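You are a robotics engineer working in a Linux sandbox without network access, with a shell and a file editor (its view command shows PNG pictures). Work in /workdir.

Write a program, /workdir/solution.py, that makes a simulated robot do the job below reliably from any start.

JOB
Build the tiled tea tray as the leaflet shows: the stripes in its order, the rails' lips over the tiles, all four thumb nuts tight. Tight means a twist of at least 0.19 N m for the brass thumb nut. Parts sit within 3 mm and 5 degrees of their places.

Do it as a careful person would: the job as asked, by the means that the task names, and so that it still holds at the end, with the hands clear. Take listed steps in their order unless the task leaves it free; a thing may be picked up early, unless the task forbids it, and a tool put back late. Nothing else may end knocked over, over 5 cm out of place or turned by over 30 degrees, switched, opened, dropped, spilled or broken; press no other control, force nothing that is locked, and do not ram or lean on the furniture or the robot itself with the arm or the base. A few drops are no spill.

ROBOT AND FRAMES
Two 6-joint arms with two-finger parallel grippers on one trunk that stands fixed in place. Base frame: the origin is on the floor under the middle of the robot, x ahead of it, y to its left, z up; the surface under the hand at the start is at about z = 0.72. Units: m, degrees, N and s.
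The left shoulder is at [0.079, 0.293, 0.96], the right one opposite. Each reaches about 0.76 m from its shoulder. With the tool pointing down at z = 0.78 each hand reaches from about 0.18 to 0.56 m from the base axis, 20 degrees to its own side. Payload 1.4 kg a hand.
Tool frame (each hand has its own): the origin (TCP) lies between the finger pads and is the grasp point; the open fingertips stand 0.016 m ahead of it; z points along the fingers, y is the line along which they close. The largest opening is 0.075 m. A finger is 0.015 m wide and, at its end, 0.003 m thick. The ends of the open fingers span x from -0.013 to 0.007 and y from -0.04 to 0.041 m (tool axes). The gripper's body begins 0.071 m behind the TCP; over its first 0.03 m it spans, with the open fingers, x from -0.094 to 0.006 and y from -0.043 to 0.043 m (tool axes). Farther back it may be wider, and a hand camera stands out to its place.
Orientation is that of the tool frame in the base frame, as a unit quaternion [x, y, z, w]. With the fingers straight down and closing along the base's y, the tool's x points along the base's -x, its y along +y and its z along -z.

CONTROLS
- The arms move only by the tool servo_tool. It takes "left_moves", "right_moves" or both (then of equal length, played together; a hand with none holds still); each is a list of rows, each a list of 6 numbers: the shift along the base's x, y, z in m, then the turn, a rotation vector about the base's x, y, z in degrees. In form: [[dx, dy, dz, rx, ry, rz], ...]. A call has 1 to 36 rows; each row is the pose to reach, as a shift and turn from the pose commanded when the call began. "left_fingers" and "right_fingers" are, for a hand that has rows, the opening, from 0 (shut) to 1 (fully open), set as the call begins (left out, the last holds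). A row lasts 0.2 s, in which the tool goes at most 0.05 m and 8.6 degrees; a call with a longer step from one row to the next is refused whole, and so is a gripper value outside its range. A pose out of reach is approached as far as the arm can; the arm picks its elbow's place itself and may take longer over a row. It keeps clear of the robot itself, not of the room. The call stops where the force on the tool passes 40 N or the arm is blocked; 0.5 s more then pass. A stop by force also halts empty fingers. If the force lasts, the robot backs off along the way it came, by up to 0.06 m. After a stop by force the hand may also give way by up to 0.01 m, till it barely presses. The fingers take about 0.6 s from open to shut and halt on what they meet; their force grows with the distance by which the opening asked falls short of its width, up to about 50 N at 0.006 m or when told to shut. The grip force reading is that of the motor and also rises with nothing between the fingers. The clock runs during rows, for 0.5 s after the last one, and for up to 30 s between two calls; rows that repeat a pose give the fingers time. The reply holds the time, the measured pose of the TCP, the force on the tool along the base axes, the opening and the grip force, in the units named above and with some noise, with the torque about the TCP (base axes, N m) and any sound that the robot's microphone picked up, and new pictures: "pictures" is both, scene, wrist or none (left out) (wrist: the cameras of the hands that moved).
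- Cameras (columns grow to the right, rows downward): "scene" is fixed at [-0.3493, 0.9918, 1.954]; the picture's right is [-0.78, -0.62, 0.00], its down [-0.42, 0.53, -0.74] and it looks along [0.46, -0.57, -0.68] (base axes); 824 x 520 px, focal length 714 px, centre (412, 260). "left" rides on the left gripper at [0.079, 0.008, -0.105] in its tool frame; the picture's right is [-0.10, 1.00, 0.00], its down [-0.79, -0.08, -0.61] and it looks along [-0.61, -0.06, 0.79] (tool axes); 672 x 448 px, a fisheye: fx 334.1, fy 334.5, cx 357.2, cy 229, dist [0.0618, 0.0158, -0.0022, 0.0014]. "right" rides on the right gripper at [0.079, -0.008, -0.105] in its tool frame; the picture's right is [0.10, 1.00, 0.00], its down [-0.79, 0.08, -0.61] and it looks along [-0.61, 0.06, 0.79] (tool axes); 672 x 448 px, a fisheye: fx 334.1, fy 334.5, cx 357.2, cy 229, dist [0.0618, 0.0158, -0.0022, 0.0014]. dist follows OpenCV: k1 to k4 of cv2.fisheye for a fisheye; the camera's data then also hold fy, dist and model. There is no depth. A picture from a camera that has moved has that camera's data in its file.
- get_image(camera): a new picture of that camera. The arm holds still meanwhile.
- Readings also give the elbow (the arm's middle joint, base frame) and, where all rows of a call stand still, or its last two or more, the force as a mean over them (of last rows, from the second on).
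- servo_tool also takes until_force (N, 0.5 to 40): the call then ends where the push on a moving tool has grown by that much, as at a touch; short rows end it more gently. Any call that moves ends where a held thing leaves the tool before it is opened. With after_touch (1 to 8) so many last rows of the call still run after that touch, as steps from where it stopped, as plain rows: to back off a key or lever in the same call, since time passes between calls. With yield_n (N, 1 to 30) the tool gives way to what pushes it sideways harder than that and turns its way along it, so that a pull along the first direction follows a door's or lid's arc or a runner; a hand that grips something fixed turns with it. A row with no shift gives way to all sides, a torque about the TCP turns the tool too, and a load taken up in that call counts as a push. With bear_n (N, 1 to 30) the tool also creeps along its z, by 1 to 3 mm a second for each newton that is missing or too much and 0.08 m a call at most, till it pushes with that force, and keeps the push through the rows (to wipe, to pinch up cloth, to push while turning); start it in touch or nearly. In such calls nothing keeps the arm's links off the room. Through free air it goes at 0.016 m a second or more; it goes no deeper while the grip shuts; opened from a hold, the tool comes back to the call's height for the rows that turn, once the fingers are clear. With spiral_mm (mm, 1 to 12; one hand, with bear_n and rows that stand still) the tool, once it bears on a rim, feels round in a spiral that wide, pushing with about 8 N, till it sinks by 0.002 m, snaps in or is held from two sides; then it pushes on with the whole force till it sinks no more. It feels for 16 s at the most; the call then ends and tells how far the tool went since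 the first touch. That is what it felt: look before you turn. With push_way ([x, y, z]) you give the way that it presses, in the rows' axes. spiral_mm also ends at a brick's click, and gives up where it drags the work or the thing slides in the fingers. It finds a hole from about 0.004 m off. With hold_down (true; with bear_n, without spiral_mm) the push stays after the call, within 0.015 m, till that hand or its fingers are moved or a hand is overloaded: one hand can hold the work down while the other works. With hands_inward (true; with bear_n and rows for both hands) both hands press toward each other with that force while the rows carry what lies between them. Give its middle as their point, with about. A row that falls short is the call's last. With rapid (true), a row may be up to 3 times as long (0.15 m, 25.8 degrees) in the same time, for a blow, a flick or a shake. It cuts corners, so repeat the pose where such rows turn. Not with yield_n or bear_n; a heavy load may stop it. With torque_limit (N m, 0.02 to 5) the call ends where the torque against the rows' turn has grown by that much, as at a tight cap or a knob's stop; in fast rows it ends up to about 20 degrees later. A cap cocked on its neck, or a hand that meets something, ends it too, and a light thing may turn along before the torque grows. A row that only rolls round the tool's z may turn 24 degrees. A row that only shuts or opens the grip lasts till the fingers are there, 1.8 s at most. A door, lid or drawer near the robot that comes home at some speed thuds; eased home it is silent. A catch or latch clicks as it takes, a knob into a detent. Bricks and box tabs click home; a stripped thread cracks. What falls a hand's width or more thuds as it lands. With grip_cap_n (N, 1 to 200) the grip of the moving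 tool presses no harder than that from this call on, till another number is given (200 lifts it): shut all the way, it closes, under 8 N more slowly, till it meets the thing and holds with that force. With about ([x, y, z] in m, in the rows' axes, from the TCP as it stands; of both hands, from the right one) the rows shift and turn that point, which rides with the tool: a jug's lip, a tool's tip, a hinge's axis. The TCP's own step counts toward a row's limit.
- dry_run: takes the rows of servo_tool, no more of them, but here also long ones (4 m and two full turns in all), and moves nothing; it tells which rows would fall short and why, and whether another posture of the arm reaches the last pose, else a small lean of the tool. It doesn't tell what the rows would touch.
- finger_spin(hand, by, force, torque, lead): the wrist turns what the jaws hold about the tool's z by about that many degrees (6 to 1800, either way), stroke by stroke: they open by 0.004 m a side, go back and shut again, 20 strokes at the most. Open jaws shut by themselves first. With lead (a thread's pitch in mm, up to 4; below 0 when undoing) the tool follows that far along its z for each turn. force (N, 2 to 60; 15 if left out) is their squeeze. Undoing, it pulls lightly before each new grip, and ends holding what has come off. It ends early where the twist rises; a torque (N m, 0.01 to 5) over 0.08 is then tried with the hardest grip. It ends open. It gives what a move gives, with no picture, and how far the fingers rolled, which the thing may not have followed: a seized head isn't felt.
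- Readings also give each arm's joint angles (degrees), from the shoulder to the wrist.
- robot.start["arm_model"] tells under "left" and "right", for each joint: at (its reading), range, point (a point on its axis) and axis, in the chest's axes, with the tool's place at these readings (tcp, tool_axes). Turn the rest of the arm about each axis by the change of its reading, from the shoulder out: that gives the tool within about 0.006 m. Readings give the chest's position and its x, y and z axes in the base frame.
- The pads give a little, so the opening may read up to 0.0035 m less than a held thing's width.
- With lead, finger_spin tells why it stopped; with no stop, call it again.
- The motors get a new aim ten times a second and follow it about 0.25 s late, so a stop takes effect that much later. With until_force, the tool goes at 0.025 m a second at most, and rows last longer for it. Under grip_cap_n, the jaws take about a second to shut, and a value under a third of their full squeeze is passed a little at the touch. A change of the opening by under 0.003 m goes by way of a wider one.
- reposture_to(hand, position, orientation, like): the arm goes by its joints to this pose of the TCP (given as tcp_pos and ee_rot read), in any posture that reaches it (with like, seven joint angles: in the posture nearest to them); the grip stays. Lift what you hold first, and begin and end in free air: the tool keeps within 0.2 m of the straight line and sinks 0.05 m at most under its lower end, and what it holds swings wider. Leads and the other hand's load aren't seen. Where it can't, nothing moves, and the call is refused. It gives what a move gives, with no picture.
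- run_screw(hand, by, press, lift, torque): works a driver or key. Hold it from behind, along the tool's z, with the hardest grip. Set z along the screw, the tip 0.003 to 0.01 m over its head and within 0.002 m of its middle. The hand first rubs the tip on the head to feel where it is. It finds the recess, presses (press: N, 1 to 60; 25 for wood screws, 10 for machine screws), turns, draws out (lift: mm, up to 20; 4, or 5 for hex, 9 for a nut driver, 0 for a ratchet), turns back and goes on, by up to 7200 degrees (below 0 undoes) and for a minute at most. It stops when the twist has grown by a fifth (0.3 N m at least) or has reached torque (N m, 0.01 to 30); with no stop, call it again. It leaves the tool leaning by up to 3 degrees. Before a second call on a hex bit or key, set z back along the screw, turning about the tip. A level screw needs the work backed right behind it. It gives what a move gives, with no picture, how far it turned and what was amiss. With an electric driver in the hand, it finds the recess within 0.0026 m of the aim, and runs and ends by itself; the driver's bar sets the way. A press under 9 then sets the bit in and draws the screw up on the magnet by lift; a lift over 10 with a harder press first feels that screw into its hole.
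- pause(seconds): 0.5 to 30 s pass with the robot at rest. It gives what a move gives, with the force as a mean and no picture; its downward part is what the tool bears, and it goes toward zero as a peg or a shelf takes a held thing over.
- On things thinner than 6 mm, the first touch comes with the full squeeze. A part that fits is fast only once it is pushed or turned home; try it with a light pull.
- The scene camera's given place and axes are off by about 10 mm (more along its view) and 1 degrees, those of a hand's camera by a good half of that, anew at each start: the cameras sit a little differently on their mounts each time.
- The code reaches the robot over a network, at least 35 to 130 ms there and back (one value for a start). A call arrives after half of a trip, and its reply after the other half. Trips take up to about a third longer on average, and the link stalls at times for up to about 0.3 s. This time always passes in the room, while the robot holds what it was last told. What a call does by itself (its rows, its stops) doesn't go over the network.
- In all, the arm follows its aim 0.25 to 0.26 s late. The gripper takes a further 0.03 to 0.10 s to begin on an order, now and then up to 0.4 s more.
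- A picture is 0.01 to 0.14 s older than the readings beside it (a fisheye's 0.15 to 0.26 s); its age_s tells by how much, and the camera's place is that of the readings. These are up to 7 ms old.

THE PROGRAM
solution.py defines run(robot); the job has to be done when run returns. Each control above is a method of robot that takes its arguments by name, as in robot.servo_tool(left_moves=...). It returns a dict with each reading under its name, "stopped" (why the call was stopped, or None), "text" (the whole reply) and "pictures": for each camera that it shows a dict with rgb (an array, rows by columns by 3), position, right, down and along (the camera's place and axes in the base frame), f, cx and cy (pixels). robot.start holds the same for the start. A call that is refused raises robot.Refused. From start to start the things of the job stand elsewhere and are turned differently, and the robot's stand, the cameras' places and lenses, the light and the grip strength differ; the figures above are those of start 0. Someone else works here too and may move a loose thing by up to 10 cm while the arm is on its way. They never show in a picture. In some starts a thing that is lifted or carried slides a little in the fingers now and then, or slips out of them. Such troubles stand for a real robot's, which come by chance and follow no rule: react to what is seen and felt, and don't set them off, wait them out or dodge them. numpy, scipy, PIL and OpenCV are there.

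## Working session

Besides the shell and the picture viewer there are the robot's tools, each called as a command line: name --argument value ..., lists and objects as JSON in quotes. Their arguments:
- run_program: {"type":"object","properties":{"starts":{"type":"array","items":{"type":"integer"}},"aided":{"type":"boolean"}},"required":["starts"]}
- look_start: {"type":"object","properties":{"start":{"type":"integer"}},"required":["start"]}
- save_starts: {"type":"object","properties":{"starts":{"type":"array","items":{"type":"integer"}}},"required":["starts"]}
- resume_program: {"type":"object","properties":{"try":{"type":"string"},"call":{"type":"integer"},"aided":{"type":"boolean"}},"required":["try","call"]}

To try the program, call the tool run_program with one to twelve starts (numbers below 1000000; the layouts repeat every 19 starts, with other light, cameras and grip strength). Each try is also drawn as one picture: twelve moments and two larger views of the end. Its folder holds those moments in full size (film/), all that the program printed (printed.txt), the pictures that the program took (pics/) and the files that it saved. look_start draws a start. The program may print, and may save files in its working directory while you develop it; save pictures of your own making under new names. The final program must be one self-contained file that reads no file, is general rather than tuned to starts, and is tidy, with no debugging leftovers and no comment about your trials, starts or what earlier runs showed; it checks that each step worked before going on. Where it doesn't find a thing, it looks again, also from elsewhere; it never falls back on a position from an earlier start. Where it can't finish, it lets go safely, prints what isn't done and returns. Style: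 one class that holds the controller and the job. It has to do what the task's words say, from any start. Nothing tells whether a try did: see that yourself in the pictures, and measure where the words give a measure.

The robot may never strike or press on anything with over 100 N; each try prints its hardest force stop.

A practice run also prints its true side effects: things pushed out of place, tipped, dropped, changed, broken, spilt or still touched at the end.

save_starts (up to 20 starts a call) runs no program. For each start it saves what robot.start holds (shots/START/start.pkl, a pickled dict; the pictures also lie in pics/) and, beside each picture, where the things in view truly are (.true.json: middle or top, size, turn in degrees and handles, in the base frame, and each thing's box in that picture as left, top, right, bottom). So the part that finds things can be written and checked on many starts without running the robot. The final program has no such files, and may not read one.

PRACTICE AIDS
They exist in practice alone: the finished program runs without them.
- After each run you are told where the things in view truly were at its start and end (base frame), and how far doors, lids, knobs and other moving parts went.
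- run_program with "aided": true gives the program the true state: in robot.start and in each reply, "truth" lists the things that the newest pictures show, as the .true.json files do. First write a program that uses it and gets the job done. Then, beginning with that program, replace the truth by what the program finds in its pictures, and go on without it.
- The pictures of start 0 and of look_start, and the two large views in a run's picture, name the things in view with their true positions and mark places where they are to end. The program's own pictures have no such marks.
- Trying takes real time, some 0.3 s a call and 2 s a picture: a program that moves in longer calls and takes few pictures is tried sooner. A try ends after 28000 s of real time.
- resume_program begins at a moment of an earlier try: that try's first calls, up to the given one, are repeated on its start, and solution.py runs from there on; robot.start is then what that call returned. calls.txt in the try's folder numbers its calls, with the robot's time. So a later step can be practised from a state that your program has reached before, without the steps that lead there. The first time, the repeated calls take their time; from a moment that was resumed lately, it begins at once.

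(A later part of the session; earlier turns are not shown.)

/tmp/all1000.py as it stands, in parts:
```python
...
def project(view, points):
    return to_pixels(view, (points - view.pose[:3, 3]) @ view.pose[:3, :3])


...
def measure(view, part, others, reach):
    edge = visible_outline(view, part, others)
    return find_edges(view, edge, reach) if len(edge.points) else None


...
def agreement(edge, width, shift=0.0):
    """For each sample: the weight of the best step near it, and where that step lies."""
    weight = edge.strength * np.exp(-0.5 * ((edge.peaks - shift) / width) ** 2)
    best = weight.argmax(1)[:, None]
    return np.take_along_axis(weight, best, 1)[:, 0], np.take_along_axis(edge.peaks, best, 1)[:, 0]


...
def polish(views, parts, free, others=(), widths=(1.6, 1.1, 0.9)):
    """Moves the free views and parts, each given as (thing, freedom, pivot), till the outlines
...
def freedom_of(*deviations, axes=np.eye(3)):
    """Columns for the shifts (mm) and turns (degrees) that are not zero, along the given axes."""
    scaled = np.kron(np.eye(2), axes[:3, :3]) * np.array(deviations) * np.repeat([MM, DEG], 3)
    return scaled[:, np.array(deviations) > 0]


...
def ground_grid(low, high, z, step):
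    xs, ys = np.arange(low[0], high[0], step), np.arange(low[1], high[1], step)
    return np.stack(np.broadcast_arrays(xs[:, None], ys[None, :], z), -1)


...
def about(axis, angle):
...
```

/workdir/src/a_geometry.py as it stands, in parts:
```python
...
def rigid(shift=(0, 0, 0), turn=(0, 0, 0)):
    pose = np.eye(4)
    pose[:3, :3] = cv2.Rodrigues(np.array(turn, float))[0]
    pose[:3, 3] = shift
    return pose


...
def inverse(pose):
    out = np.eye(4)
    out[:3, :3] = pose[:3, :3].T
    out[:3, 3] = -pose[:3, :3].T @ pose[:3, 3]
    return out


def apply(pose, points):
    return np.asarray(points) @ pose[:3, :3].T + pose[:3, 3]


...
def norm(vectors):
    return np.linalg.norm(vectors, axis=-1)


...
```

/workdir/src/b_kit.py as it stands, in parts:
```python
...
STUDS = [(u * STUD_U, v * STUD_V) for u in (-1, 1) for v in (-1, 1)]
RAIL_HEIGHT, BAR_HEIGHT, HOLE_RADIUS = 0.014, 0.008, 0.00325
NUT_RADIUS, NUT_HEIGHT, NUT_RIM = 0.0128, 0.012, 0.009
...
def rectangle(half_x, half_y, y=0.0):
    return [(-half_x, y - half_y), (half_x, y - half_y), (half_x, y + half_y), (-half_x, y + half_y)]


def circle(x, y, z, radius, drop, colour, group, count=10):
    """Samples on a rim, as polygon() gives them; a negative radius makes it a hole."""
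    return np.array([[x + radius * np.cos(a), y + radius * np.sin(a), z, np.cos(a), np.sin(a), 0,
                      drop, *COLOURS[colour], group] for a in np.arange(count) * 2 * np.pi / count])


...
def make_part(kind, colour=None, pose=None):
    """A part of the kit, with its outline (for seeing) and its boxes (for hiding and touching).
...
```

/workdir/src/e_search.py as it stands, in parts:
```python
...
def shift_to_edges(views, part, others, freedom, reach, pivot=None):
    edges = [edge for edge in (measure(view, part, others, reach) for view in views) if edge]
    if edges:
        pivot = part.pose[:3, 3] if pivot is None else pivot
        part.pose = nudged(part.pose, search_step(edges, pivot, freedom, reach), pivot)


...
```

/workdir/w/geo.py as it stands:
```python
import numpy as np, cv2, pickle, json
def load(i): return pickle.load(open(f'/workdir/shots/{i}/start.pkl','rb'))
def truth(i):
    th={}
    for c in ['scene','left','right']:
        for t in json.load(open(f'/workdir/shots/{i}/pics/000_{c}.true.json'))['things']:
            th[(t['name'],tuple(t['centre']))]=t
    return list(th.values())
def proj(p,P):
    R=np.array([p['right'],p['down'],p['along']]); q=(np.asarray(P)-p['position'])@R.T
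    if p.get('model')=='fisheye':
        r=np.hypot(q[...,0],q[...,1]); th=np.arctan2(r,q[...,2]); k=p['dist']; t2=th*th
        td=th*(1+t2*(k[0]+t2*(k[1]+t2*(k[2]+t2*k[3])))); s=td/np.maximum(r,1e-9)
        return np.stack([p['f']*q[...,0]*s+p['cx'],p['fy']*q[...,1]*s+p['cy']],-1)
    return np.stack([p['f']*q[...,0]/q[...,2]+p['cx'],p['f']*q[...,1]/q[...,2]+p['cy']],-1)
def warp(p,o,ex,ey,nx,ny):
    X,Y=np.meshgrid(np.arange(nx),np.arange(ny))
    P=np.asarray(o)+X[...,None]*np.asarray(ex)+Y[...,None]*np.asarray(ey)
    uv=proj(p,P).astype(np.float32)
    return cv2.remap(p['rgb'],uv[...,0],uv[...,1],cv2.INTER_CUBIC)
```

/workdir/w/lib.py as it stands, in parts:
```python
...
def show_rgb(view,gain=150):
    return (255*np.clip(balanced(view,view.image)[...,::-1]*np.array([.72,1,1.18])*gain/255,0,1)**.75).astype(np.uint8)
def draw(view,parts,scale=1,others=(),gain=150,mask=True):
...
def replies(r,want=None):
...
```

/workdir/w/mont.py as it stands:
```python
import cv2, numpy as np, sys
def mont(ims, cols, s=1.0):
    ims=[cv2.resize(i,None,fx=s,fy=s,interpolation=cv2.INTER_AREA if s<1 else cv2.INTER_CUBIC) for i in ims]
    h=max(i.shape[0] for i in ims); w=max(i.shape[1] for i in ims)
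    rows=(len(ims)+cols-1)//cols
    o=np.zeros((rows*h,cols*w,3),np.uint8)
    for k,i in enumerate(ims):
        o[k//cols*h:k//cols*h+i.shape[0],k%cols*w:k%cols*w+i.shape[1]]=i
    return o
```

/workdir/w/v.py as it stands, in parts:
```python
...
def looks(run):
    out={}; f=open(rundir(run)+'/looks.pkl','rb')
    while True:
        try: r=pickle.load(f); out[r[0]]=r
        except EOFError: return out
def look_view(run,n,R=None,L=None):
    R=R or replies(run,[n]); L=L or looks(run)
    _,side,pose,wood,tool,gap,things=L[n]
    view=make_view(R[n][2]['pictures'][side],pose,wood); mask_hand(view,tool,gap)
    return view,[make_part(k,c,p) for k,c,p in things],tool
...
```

```bash
cd /workdir; grep -n "look\|PLAN\|THREAD\|gripped" runs/008_start6/log.txt | awk '$2>=354 && $2<=470' | cut -c1-200 | head -50; python w/v.py 008_start6 443 452 374 400 -s 1.3 -n
```

```text
549: 354  567.9 look [0.9 1.7 -1.4 -0.0 0.2 0.1] fix [1.8 -4.6 -2.3] board 0:0.65/53 1:0.48/12 4:0.12/14 focus 0.75 [380.8 -148.6 729.5 -0.4] tilt 0.70
551: 354  567.9 PLAN rail [440.6 -299.1 727.0 -0.9] right cost 0.65 off 0.00 rot [0.0 0.0 0.0] spot [419.6 -16.3 740.2 -60.7]
554: 356  586.0 look [2.5 -0.4 -2.1 -0.6 -0.2 -0.1] fix [2.5 -0.4 -2.1] board 0:0.68/11 1:0.86/16 focus 0.87 [441.7 -298.4 727.3 -1.1] tilt 1.55
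557: 358  588.8 look [0.4 -0.1 0.3 0.0 0.0 -0.1] fix [3.0 -0.7 -1.9] board 0:0.88/9 1:0.87/12 focus 0.84 [442.4 -298.1 727.1 -1.1] tilt 1.04
560: 360  591.3 gripped rail gap 27.30 of 28.00
562: 361  592.8 look [0.6 0.0 -1.1 -0.2 -0.0 -0.1] fix [3.5 -0.5 -3.0] board 0:0.84/11 1:0.87/16 held 0.84 [-0.7 2.6 24.2] [-0.0 -0.1 -0.2]
564: 362  596.9 look [0.7 -6.7 -0.3 0.2 0.4 0.2] fix [0.7 -6.7 -0.3] board 0:0.79/40 1:0.64/14 4:0.68/7 held 0.71 [-0.2 2.5 24.4] [-0.0 0.0 -0.1]
568: 365  601.0 look [-0.3 -0.2 -0.4 -0.1 0.1 0.1] fix [0.4 -6.9 -0.6] board 0:0.78/46 1:0.61/13 4:0.76/7 focus 0.76 [419.6 -16.2 741.0 -60.5] tilt 0.90
569: 365  601.0 PLAN rail [419.6 -16.2 741.0 -60.5] left cost 0.33 off -2.23 rot [0.0 -8.0 0.0] spot None
572: 367  611.2 look [-0.0 -6.5 0.1 0.1 0.3 0.0] fix [-0.0 -6.5 0.1] board 0:0.79/47 1:0.61/13 4:0.59/14 focus 0.82 [419.9 -16.4 741.7 -60.6] tilt 1.11
575: 369  614.2 look [-0.2 -0.0 0.0 -0.1 0.0 -0.1] fix [-0.4 -6.5 0.1] board 0:0.77/49 1:0.69/12 4:0.73/8 focus 0.81 [419.9 -16.6 741.1 -60.6] tilt 0.41
579: 372  618.0 gripped rail gap 27.70 of 28.00
581: 373  619.5 look [1.0 1.6 -0.8 0.1 -0.0 0.2] fix [0.7 -4.9 -0.7] board 0:0.80/47 1:0.71/13 4:0.77/7 held 0.79 [-2.9 2.5 24.3] [-0.0 -8.0 -0.4]
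583: 374  622.6 look [-1.9 -5.9 2.2 0.5 -0.0 0.3] fix [-1.9 -5.9 2.2] board 0:0.78/30 1:0.79/9 held 0.83 [-3.4 2.4 24.5] [-0.0 -8.0 -0.4]
589: 379  627.8 look [-1.1 -0.2 -0.2 -0.1 -0.0 -0.0] fix [-3.1 -6.0 2.1] board 0:0.79/30 1:0.80/9 held 0.81 [-4.0 2.4 24.4] [0.0 -8.1 -0.4]
596: 384  632.9 look [-0.0 0.0 -0.1 0.1 0.1 0.1] fix [-3.1 -6.0 2.0] board 0:0.76/30 1:0.77/8 held 0.80 [-4.0 2.4 24.4] [0.0 -8.1 -0.3]
603: 389  637.9 look [-0.5 -0.2 -0.3 -0.1 0.0 0.1] fix [-3.6 -6.2 1.7] board 0:0.80/30 1:0.80/8 held 0.81 [-4.5 2.4 24.5] [0.0 -8.2 -0.3]
610: 394  643.0 look [-0.5 -0.2 -0.3 -0.0 0.0 -0.2] fix [-4.1 -6.4 1.4] board 0:0.81/30 1:0.80/9 held 0.80 [-4.0 2.4 24.6] [0.0 -8.1 -0.4]
617: 399  650.1 look [1.3 0.5 0.7 0.0 -0.0 0.2] fix [-2.8 -5.9 2.1] board 0:0.80/28 1:0.78/8 held 0.80 [-3.6 2.5 24.7] [0.1 -7.8 -0.4]
618: 399  650.1 THREAD 0.00 [-1.4 -0.3 -2.4 -0.2 0.4 0.2]
620: 400  652.2 look [0.8 0.7 0.1 -0.0 -0.0 0.0] fix [-2.0 -5.1 2.1] board 0:0.78/27 1:0.79/8 held 0.78 [-3.7 2.4 24.7] [0.1 -7.8 -0.4]
621: 400  652.2 THREAD 0.01 [-1.4 -0.9 -8.3 -0.1 0.3 0.1]
624: 402  655.6 look [-0.5 0.1 -0.0 0.1 -0.3 0.1] fix [-2.5 -4.9 2.1] board 0:0.78/22 1:0.79/7 held 0.58 [-3.6 2.4 24.3] [0.1 -8.9 -0.4]
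625: 402  655.6 THREAD down [-1.9 -0.4 9.0 1.0 0.1 0.2]
628: 404  658.3 look [1.2 -0.5 -1.3 -0.0 0.1 -0.1] fix [-1.5 -5.7 0.8] board 0:0.83/31 1:0.80/9 4:0.35/8 focus 0.24 [299.3 -14.4 735.8 -90.4] tilt 0.86
629: 404  658.3 THREAD end [-2.8 0.6 2.8 -0.3 0.8 0.2]
630: 404  658.3 PLAN rail [441.9 -243.3 727.7 -0.6] right cost 0.38 off -2.23 rot [0.0 -8.0 0.0] spot None
633: 406  667.8 look [2.8 -1.7 -2.9 -0.3 -0.6 -0.0] fix [2.8 -1.7 -2.9] board 0:0.66/18 1:0.67/13 focus 0.87 [441.8 -242.2 726.9 -0.9] tilt 0.74
636: 408  670.5 look [0.1 -1.1 0.1 -0.2 -0.2 -0.5] fix [3.2 -2.9 -2.9] board 0:0.57/16 1:0.79/14 focus 0.82 [442.6 -241.5 726.2 -1.2] tilt 0.86
639: 410  673.0 gripped rail gap 27.50 of 28.00
641: 411  674.6 look [-1.4 0.1 -0.9 0.2 0.0 0.0] fix [1.5 -2.7 -3.7] board 0:0.53/19 1:0.78/14 held 0.74 [-1.5 2.7 23.9] [-0.0 -7.8 0.2]
643: 412  679.4 look [0.8 -7.4 1.6 0.4 -0.9 -0.7] fix [0.8 -7.4 1.6] board  held 0.78 [-0.9 2.7 24.0] [-0.0 -7.7 0.2]
649: 417  684.4 look [0.7 -2.2 1.0 0.1 -0.3 -0.5] fix [1.7 -9.5 2.6] board  held 0.78 [-0.5 2.7 23.9] [-0.0 -7.5 0.2]
656: 422  689.4 look [1.2 -1.1 1.1 -0.2 -0.3 -0.1] fix [3.0 -10.5 3.6] board 1:0.68/1 held 0.78 [-0.7 2.7 24.1] [-0.0 -6.3 0.3]
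663: 427  694.5 look [0.2 -0.5 1.4 0.2 -0.4 -0.2] fix [3.2 -11.0 5.0] board 1:0.40/1 held 0.79 [-0.4 2.7 24.1] [-0.0 -5.7 0.5]
670: 432  699.7 look [-0.0 -0.5 1.8 0.2 -0.4 -0.2] fix [3.2 -11.4 6.8] board 1:0.16/1 held 0.79 [-1.6 2.7 24.2] [-0.0 -4.9 0.7]
677: 437  708.4 look [-3.3 1.4 -1.1 0.1 -0.1 0.3] fix [-0.2 -10.2 5.8] board 1:0.10/1 held 0.79 [-1.6 2.7 24.0] [-0.1 -4.0 0.8]
678: 437  708.4 THREAD 0.00 [-0.5 0.5 5.5 0.7 -1.0 -0.3]
680: 438  710.5 look [-1.5 0.7 0.5 0.1 -0.0 0.1] fix [-1.7 -9.5 6.3] board 1:0.10/1 held 0.80 [-1.9 2.7 23.9] [-0.1 -3.5 0.7]
681: 438  710.5 THREAD 0.01 [-1.1 1.1 5.5 0.6 -0.7 -0.3]
684: 440  713.4 look [-0.9 1.1 -0.3 0.1 -0.2 0.2] fix [-2.6 -8.4 6.0] board 1:0.10/1 held 0.81 [-1.4 2.7 23.9] [-0.1 -3.0 0.6]
685: 440  713.4 THREAD down [-1.3 0.4 44.5 0.8 -1.5 -0.4]
688: 442  716.4 look [-0.2 1.1 -2.0 -0.0 0.2 0.1] fix [-3.2 -7.4 3.8] board 0:0.59/17 1:0.57/4 focus 0.35 [464.0 -24.6 775.0 89.1] tilt 2.13
689: 442  716.4 THREAD end [-3.1 -7.7 42.0 0.2 2.1 -0.2]
690: 442  716.4 PLAN bar [510.2 -361.7 731.9 -1.7] right cost 1.14 off -28.41 rot [0.0 -16.0 0.0] spot None
692: 443  721.5 look [1.2 -0.2 -1.5 -0.3 -0.1 -0.9] fix [1.2 -0.2 -1.5] board  focus 0.68 [511.6 -361.5 730.9 -1.9] tilt 2.14
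695: 445  724.3 look [0.3 0.4 0.7 -0.4 -0.1 -0.2] fix [1.6 0.0 -0.8] board  focus 0.65 [511.2 -361.7 731.4 -1.8] tilt 2.28
701: 450  729.7 gripped bar gap 22.20 of 23.00
703: 451  731.0 look [-0.1 0.1 -1.3 -0.1 -0.0 0.1] fix [1.4 0.3 -2.0] board  held 0.25 [-29.3 0.2 17.5] [-0.0 -15.0 -0.5]
705: 452  736.0 look [4.2 -5.1 1.8 0.0 0.7 -0.1] fix [4.2 -5.1 1.8] board  held 0.41 [-28.2 0.1 18.7] [0.0 -14.7 -0.3]
```

View /workdir/w/a.png

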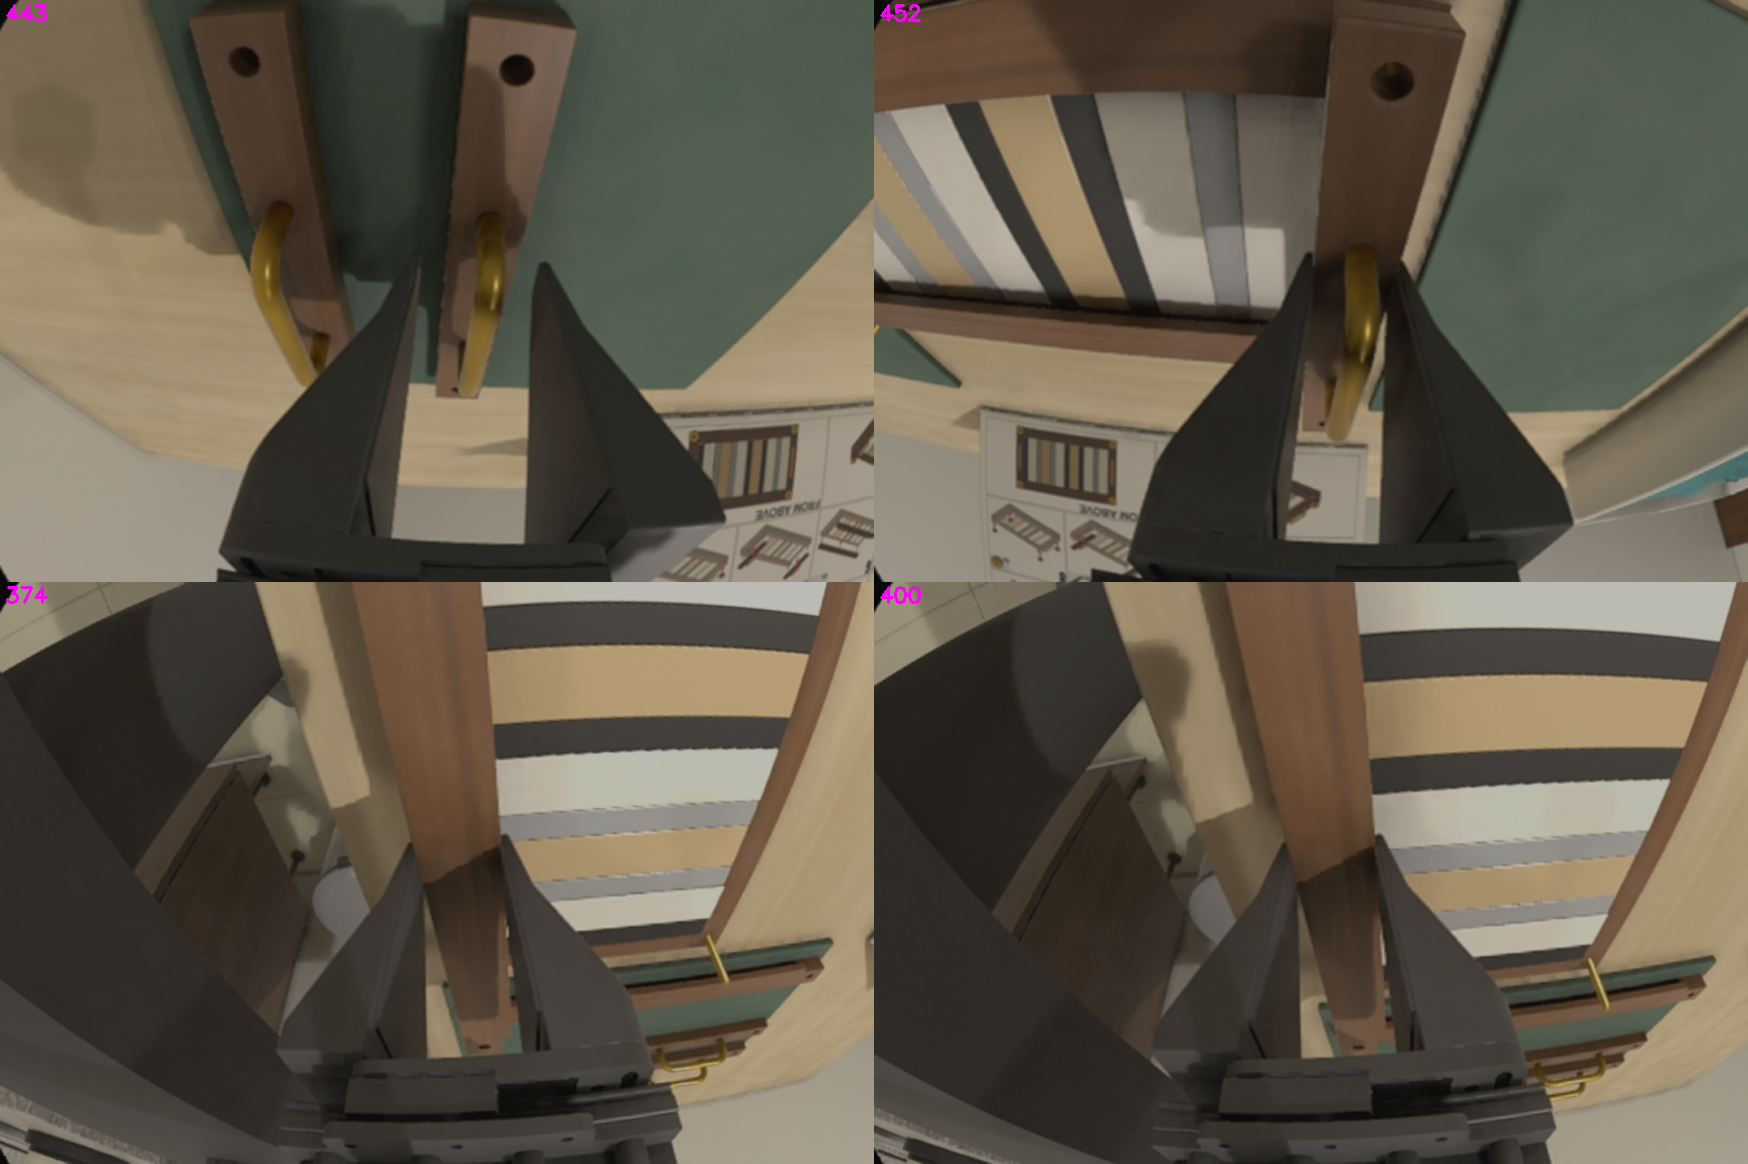

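```bash
cd /workdir; cat > w/b1.py <<'E'
from v import *
run='008_start6'; ns=[443,445,451,452,492]
R=replies(run,ns); L=looks(run); ims=[]
for n in ns:
    view,parts,tool=look_view(run,n,R,L)
    bars=[p for p in parts if p.kind=='bar']; bars.sort(key=lambda p:norm(p.pose[:3,3]-tool[:3,3]))
    p0=bars[0]
    for H in (.006,.007,.008,.009,.010,.012):
        import lib
        lib.BAR_HEIGHT=H
        p=make_part('bar',pose=p0.pose@rigid((0,0,.010-H)))
        shift_to_edges([view],p,[],freedom_of(2,1,1,0,1,.5,axes=p.pose),10)
        polish([view],[p],[(p,freedom_of(2,1,1.5,.5,1.5,.5,axes=p.pose),p.pose[:3,3].copy())])
        e=measure(view,p,[],3); w,o=agreement(e,1.3)
        print(n,H,'z',round(p.pose[2,3]*1000,1),'top',round(p.pose[2,3]*1000+H*1000,1),{g:(round(float(w[e.groups==g].mean()),2),int((e.groups==g).sum())) for g in np.unique(e.groups)})
        if H==.008: ims.append(draw(view,[p],2.5,mask=False,gain=150)[:900,600:1250])
cv2.imwrite('w/a.png',mont(ims[:3]+ims[3:],3))
E
python w/b1.py
```

```text
443 0.006 z 733.3 top 739.3 {np.float64(-1.0): (0.1, 5), np.float64(0.0): (0.74, 34), np.float64(1.0): (0.86, 7), np.float64(2.0): (0.47, 12)}
443 0.007 z 732.3 top 739.3 {np.float64(-1.0): (0.09, 5), np.float64(0.0): (0.74, 34), np.float64(1.0): (0.86, 7), np.float64(2.0): (0.47, 12)}
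443 0.008 z 731.1 top 739.1 {np.float64(-1.0): (0.09, 5), np.float64(0.0): (0.64, 46), np.float64(1.0): (0.86, 7), np.float64(2.0): (0.45, 12)}
443 0.009 z 730.2 top 739.2 {np.float64(-1.0): (0.07, 5), np.float64(0.0): (0.64, 46), np.float64(1.0): (0.84, 7), np.float64(2.0): (0.45, 12)}
443 0.01 z 729.1 top 739.1 {np.float64(-1.0): (0.05, 4), np.float64(0.0): (0.63, 46), np.float64(1.0): (0.85, 7), np.float64(2.0): (0.44, 12)}
443 0.012 z 727.0 top 739.0 {np.float64(-1.0): (0.19, 3), np.float64(0.0): (0.64, 46), np.float64(1.0): (0.85, 7), np.float64(2.0): (0.44, 12)}
445 0.006 z 733.4 top 739.4 {np.float64(-1.0): (0.05, 5), np.float64(0.0): (0.57, 31), np.float64(1.0): (0.87, 7), np.float64(2.0): (0.53, 13)}
445 0.007 z 732.5 top 739.5 {np.float64(-1.0): (0.06, 5), np.float64(0.0): (0.58, 31), np.float64(1.0): (0.87, 7), np.float64(2.0): (0.54, 13)}
445 0.008 z 731.6 top 739.6 {np.float64(-1.0): (0.05, 5), np.float64(0.0): (0.57, 31), np.float64(1.0): (0.86, 7), np.float64(2.0): (0.54, 13)}
445 0.009 z 730.4 top 739.4 {np.float64(-1.0): (0.03, 5), np.float64(0.0): (0.58, 31), np.float64(1.0): (0.87, 7), np.float64(2.0): (0.54, 13)}
445 0.01 z 729.5 top 739.5 {np.float64(-1.0): (0.06, 5), np.float64(0.0): (0.57, 31), np.float64(1.0): (0.87, 7), np.float64(2.0): (0.54, 13)}
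445 0.012 z 727.7 top 739.7 {np.float64(-1.0): (0.28, 5), np.float64(0.0): (0.54, 32), np.float64(1.0): (0.87, 7), np.float64(2.0): (0.53, 13)}
451 0.006 z 751.3 top 757.3 {np.float64(-1.0): (0.82, 5), np.float64(0.0): (0.67, 14), np.float64(1.0): (0.01, 6), np.float64(2.0): (0.25, 12)}
451 0.007 z 750.7 top 757.7 {np.float64(-1.0): (0.79, 5), np.float64(0.0): (0.67, 14), np.float64(1.0): (0.02, 6), np.float64(2.0): (0.2, 12)}
451 0.008 z 749.1 top 757.1 {np.float64(-1.0): (0.84, 5), np.float64(0.0): (0.67, 14), np.float64(1.0): (0.01, 6), np.float64(2.0): (0.17, 12)}
451 0.009 z 748.1 top 757.1 {np.float64(-1.0): (0.83, 5), np.float64(0.0): (0.71, 14), np.float64(1.0): (0.01, 6), np.float64(2.0): (0.17, 12)}
451 0.01 z 747.1 top 757.1 {np.float64(-1.0): (0.84, 5), np.float64(0.0): (0.72, 14), np.float64(1.0): (0.01, 6), np.float64(2.0): (0.18, 12)}
451 0.012 z 745.7 top 757.7 {np.float64(-1.0): (0.84, 5), np.float64(0.0): (0.73, 12), np.float64(1.0): (0.02, 6), np.float64(2.0): (0.13, 12)}
452 0.006 z 778.8 top 784.8 {np.float64(-1.0): (0.05, 5), np.float64(0.0): (0.68, 14), np.float64(1.0): (0.59, 6), np.float64(2.0): (0.39, 12)}
452 0.007 z 777.8 top 784.8 {np.float64(-1.0): (0.03, 5), np.float64(0.0): (0.68, 14), np.float64(1.0): (0.6, 6), np.float64(2.0): (0.39, 12)}
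452 0.008 z 776.8 top 784.8 {np.float64(-1.0): (0.03, 5), np.float64(0.0): (0.68, 14), np.float64(1.0): (0.6, 6), np.float64(2.0): (0.39, 12)}
452 0.009 z 775.8 top 784.8 {np.float64(-1.0): (0.02, 5), np.float64(0.0): (0.68, 14), np.float64(1.0): (0.6, 6), np.float64(2.0): (0.4, 12)}
452 0.01 z 774.8 top 784.8 {np.float64(-1.0): (0.03, 4), np.float64(0.0): (0.68, 14), np.float64(1.0): (0.59, 6), np.float64(2.0): (0.39, 12)}
452 0.012 z 773.0 top 785.0 {np.float64(-1.0): (0.17, 3), np.float64(0.0): (0.66, 14), np.float64(1.0): (0.63, 6), np.float64(2.0): (0.4, 12)}
492 0.006 z 776.7 top 782.7 {np.float64(0.0): (0.74, 11), np.float64(1.0): (0.91, 1), np.float64(2.0): (0.95, 4)}
492 0.007 z 775.8 top 782.8 {np.float64(0.0): (0.74, 11), np.float64(1.0): (0.92, 1), np.float64(2.0): (0.95, 4)}
492 0.008 z 774.8 top 782.8 {np.float64(0.0): (0.73, 22), np.float64(1.0): (0.88, 1), np.float64(2.0): (0.94, 4)}
492 0.009 z 773.9 top 782.9 {np.float64(0.0): (0.72, 22), np.float64(1.0): (0.91, 1), np.float64(2.0): (0.95, 4)}
492 0.01 z 772.8 top 782.8 {np.float64(0.0): (0.73, 22), np.float64(1.0): (0.91, 1), np.float64(2.0): (0.95, 4)}
492 0.012 z 770.8 top 782.8 {np.float64(0.0): (0.72, 22), np.float64(1.0): (0.91, 4), np.float64(2.0): (0.94, 4)}
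```

View /workdir/w/a.png

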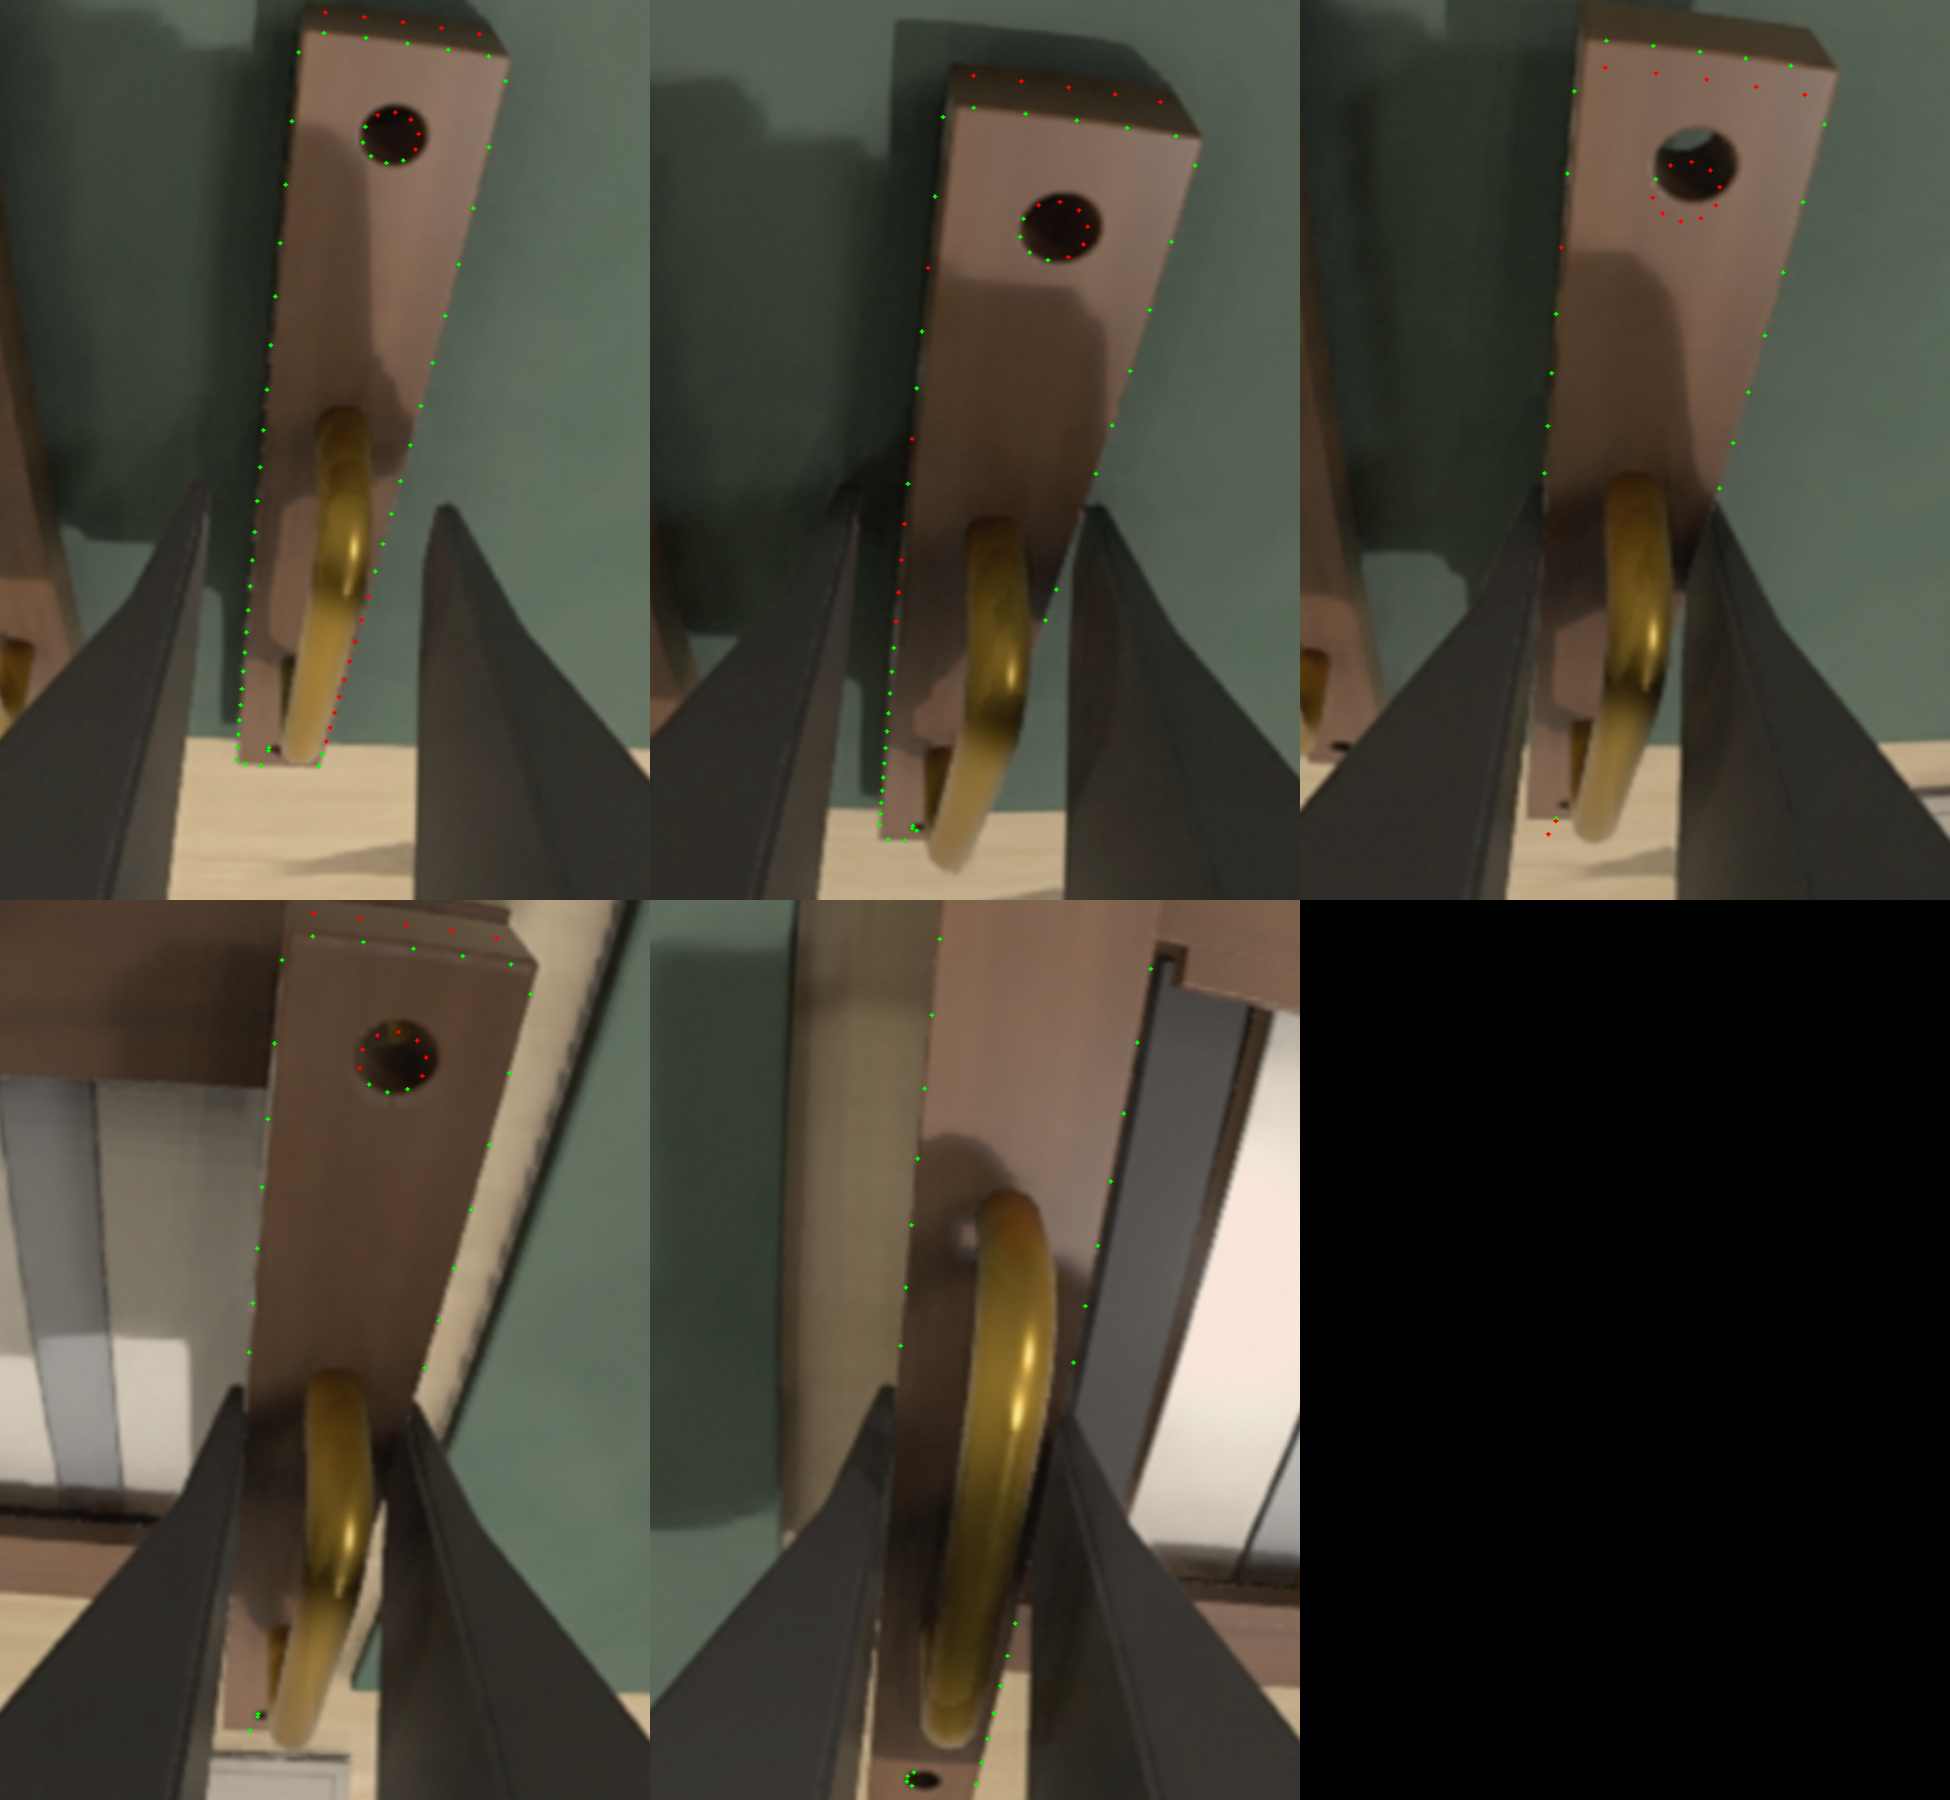

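```bash
cd /workdir; sed -i 's/RAIL_HEIGHT, BAR_HEIGHT, HOLE_RADIUS = 0.014, 0.008, 0.00325/RAIL_HEIGHT, BAR_HEIGHT, HOLE_RADIUS = 0.014, 0.012, 0.00325/' src/b_kit.py
cat > w/b2.py <<'E'
from v import *
import lib
def rect(view,pose,z,x0,x1,y0,y1,res=0.00004):
    g=apply(pose,ground_grid((x0,y0),(x1,y1),z,res)); px=project(view,g).astype(np.float32)
    im=cv2.remap(show_rgb(view,110),px,None,cv2.INTER_CUBIC); return im
ims=[]
run='008_start6'; ns=[443,445,451,452]
R=replies(run,ns); L=looks(run)
for n in ns:
    view,parts,tool=look_view(run,n,R,L)
    bars=[p for p in parts if p.kind=='bar']; bars.sort(key=lambda p:norm(p.pose[:3,3]-tool[:3,3]))
    p=make_part('bar',pose=bars[0].pose@rigid((-.003*(n==451),0,.010-.012)))
    p.outline=p.outline[p.outline[:,10]<2]
    shift_to_edges([view],p,[],freedom_of(2,1,1,0,1,.5,axes=p.pose),14)
    polish([view],[p],[(p,freedom_of(2,1,1.5,.5,1.5,.5,axes=p.pose),p.pose[:3,3].copy())])
    e=measure(view,p,[],3); w,o=agreement(e,1.3)
    print(n,'top',round(p.pose[2,3]*1000+12,1),{int(g):(round(float(w[e.groups==g].mean()),2),round(float(np.median(o[e.groups==g])),2),int((e.groups==g).sum())) for g in np.unique(e.groups)})
    s=np.sign(apply(inverse(p.pose),view.pose[:3,3])[0])
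    im=rect(view,p.pose@about(2,np.pi*(s<0)),.012,.070,.100,-.014,.014)
    c=lambda x,y:(int((y+.014)/.00004),int((x-.070)/.00004))
    cv2.rectangle(im,c(.06,-.0115),c(.094,.0115),(0,255,0),1)
    for r in (.003,.004): cv2.circle(im,c(.0825,0),int(r/.00004),(0,255,0),1)
    ims.append(im)
cv2.imwrite('w/a.png',mont(ims,2))
E
python w/b2.py
```

```text
443 top 738.7 {-1: (0.16, 0.55, 3), 0: (0.65, -0.01, 46), 1: (0.87, -0.01, 7)}
445 top 739.5 {-1: (0.28, -0.03, 5), 0: (0.56, -0.0, 31), 1: (0.86, 0.01, 7)}
451 top 757.0 {-1: (0.21, 1.43, 3), 0: (0.72, -0.07, 14), 1: (0.69, 0.09, 6)}
452 top 784.7 {-1: (0.19, 1.5, 3), 0: (0.71, -0.14, 14), 1: (0.55, -0.07, 7)}
```

View /workdir/w/a.png

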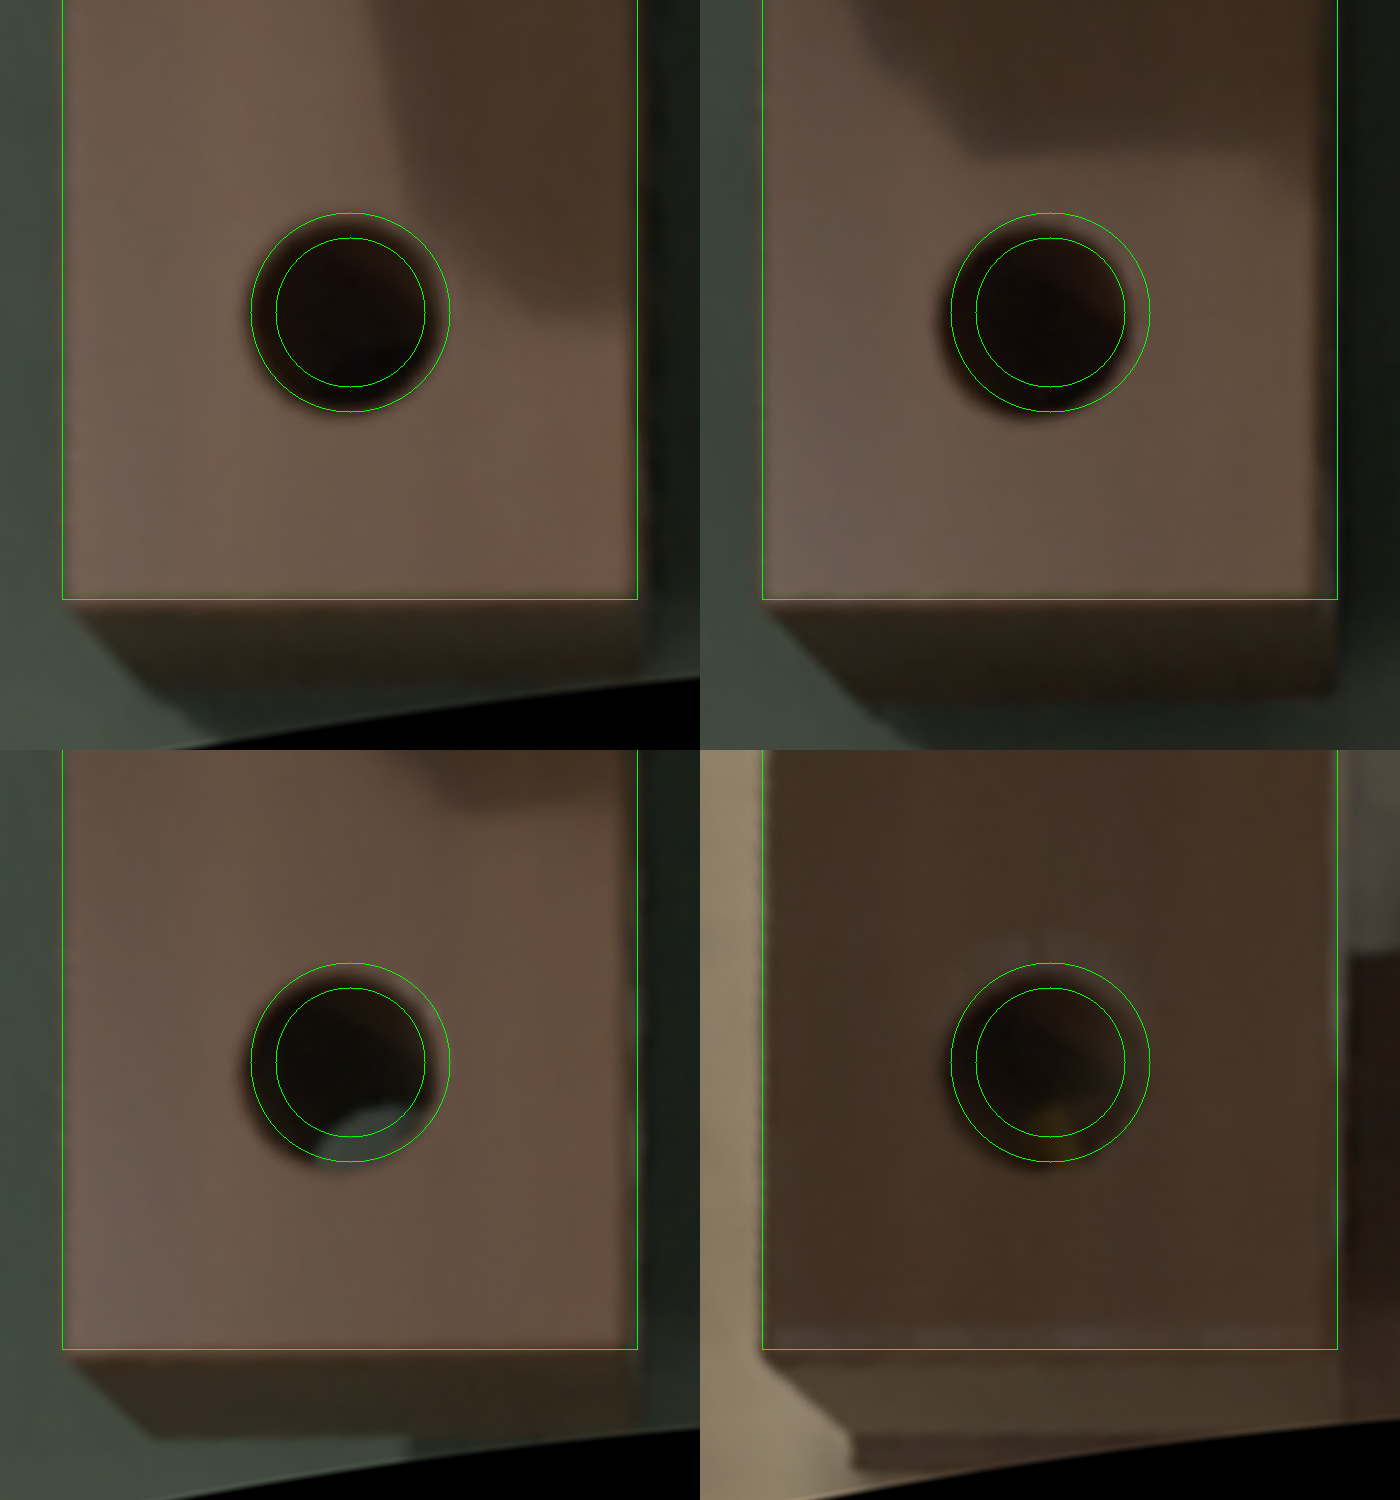

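```bash
cd /workdir; cat > w/b3.py <<'E'
from v import *
import lib
exec(open('w/b2.py').read().split("ims=[]")[0])
run='008_start6'; ns=[443,445,451,452]
R=replies(run,ns); L=looks(run)
for n,ext in zip(ns,(3.3,3.9,3.4,3.2)):
    view,parts,tool=look_view(run,n,R,L)
    bars=[p for p in parts if p.kind=='bar']; bars.sort(key=lambda p:norm(p.pose[:3,3]-tool[:3,3]))
    p=make_part('bar',pose=bars[0].pose@rigid((-.003*(n==451),0,.010-.012)))
    p.outline=p.outline[p.outline[:,10]<2]
    shift_to_edges([view],p,[],freedom_of(2,1,1,0,1,.5,axes=p.pose),14)
    polish([view],[p],[(p,freedom_of(2,1,1.5,.5,1.5,.5,axes=p.pose),p.pose[:3,3].copy())])
    c=apply(inverse(p.pose),view.pose[:3,3])*1000; d=abs(c[0])-94; h=c[2]-12
    print(n,c,'thick',ext*h/(d-ext))
ims=[]
for run in ('008_start6','008_start18','008_start7'):
  L=looks(run); best=[]
  for n in L:
    _,side,pose,wood,tool,gap,things=L[n]
    for k,c,P in things:
        if k=='rail':
            for s in (-1,1):
                loc=apply(inverse(pose)@P,(s*.153,0,.014))
                if abs(loc[1]/loc[2])<.6 and loc[2]>0 and abs(loc[0]/loc[2])<1.2: best.append((norm(loc),n,s,P))
  best.sort(key=lambda b:b[0])
  for d,n,s,P in best[:8:2]:
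    view,parts,tool=look_view(run,n)
    im=rect(view,P@about(2,np.pi*(s<0)),.014,.138,.168,-.014,.014,.00007)
    c=lambda x,y:(int((y+.014)/.00007),int((x-.138)/.00007))
    cv2.rectangle(im,c(.06,-.0115),c(.165,.0115),(0,255,0),1)
    for r in (.003,.004): cv2.circle(im,c(.153,0),int(r/.00007),(0,255,0),1)
    cv2.putText(im,'%s %d %.0f'%(run[-2:],n,d*1000),(5,20),0,.6,(255,0,255),2)
    ims.append(im)
cv2.imwrite('w/a.png',mont(ims,4))
E
python w/b3.py
```

```text
443 [-122.93  -10.84  106.5 ] thick 12.166515393219646
445 [-122.86  -12.52   83.49] thick 11.171615546821531
451 [-117.28  -10.53   86.94] thick 12.816270925521215
452 [-116.41  -10.92   89.88] thick 12.974804269927695
```

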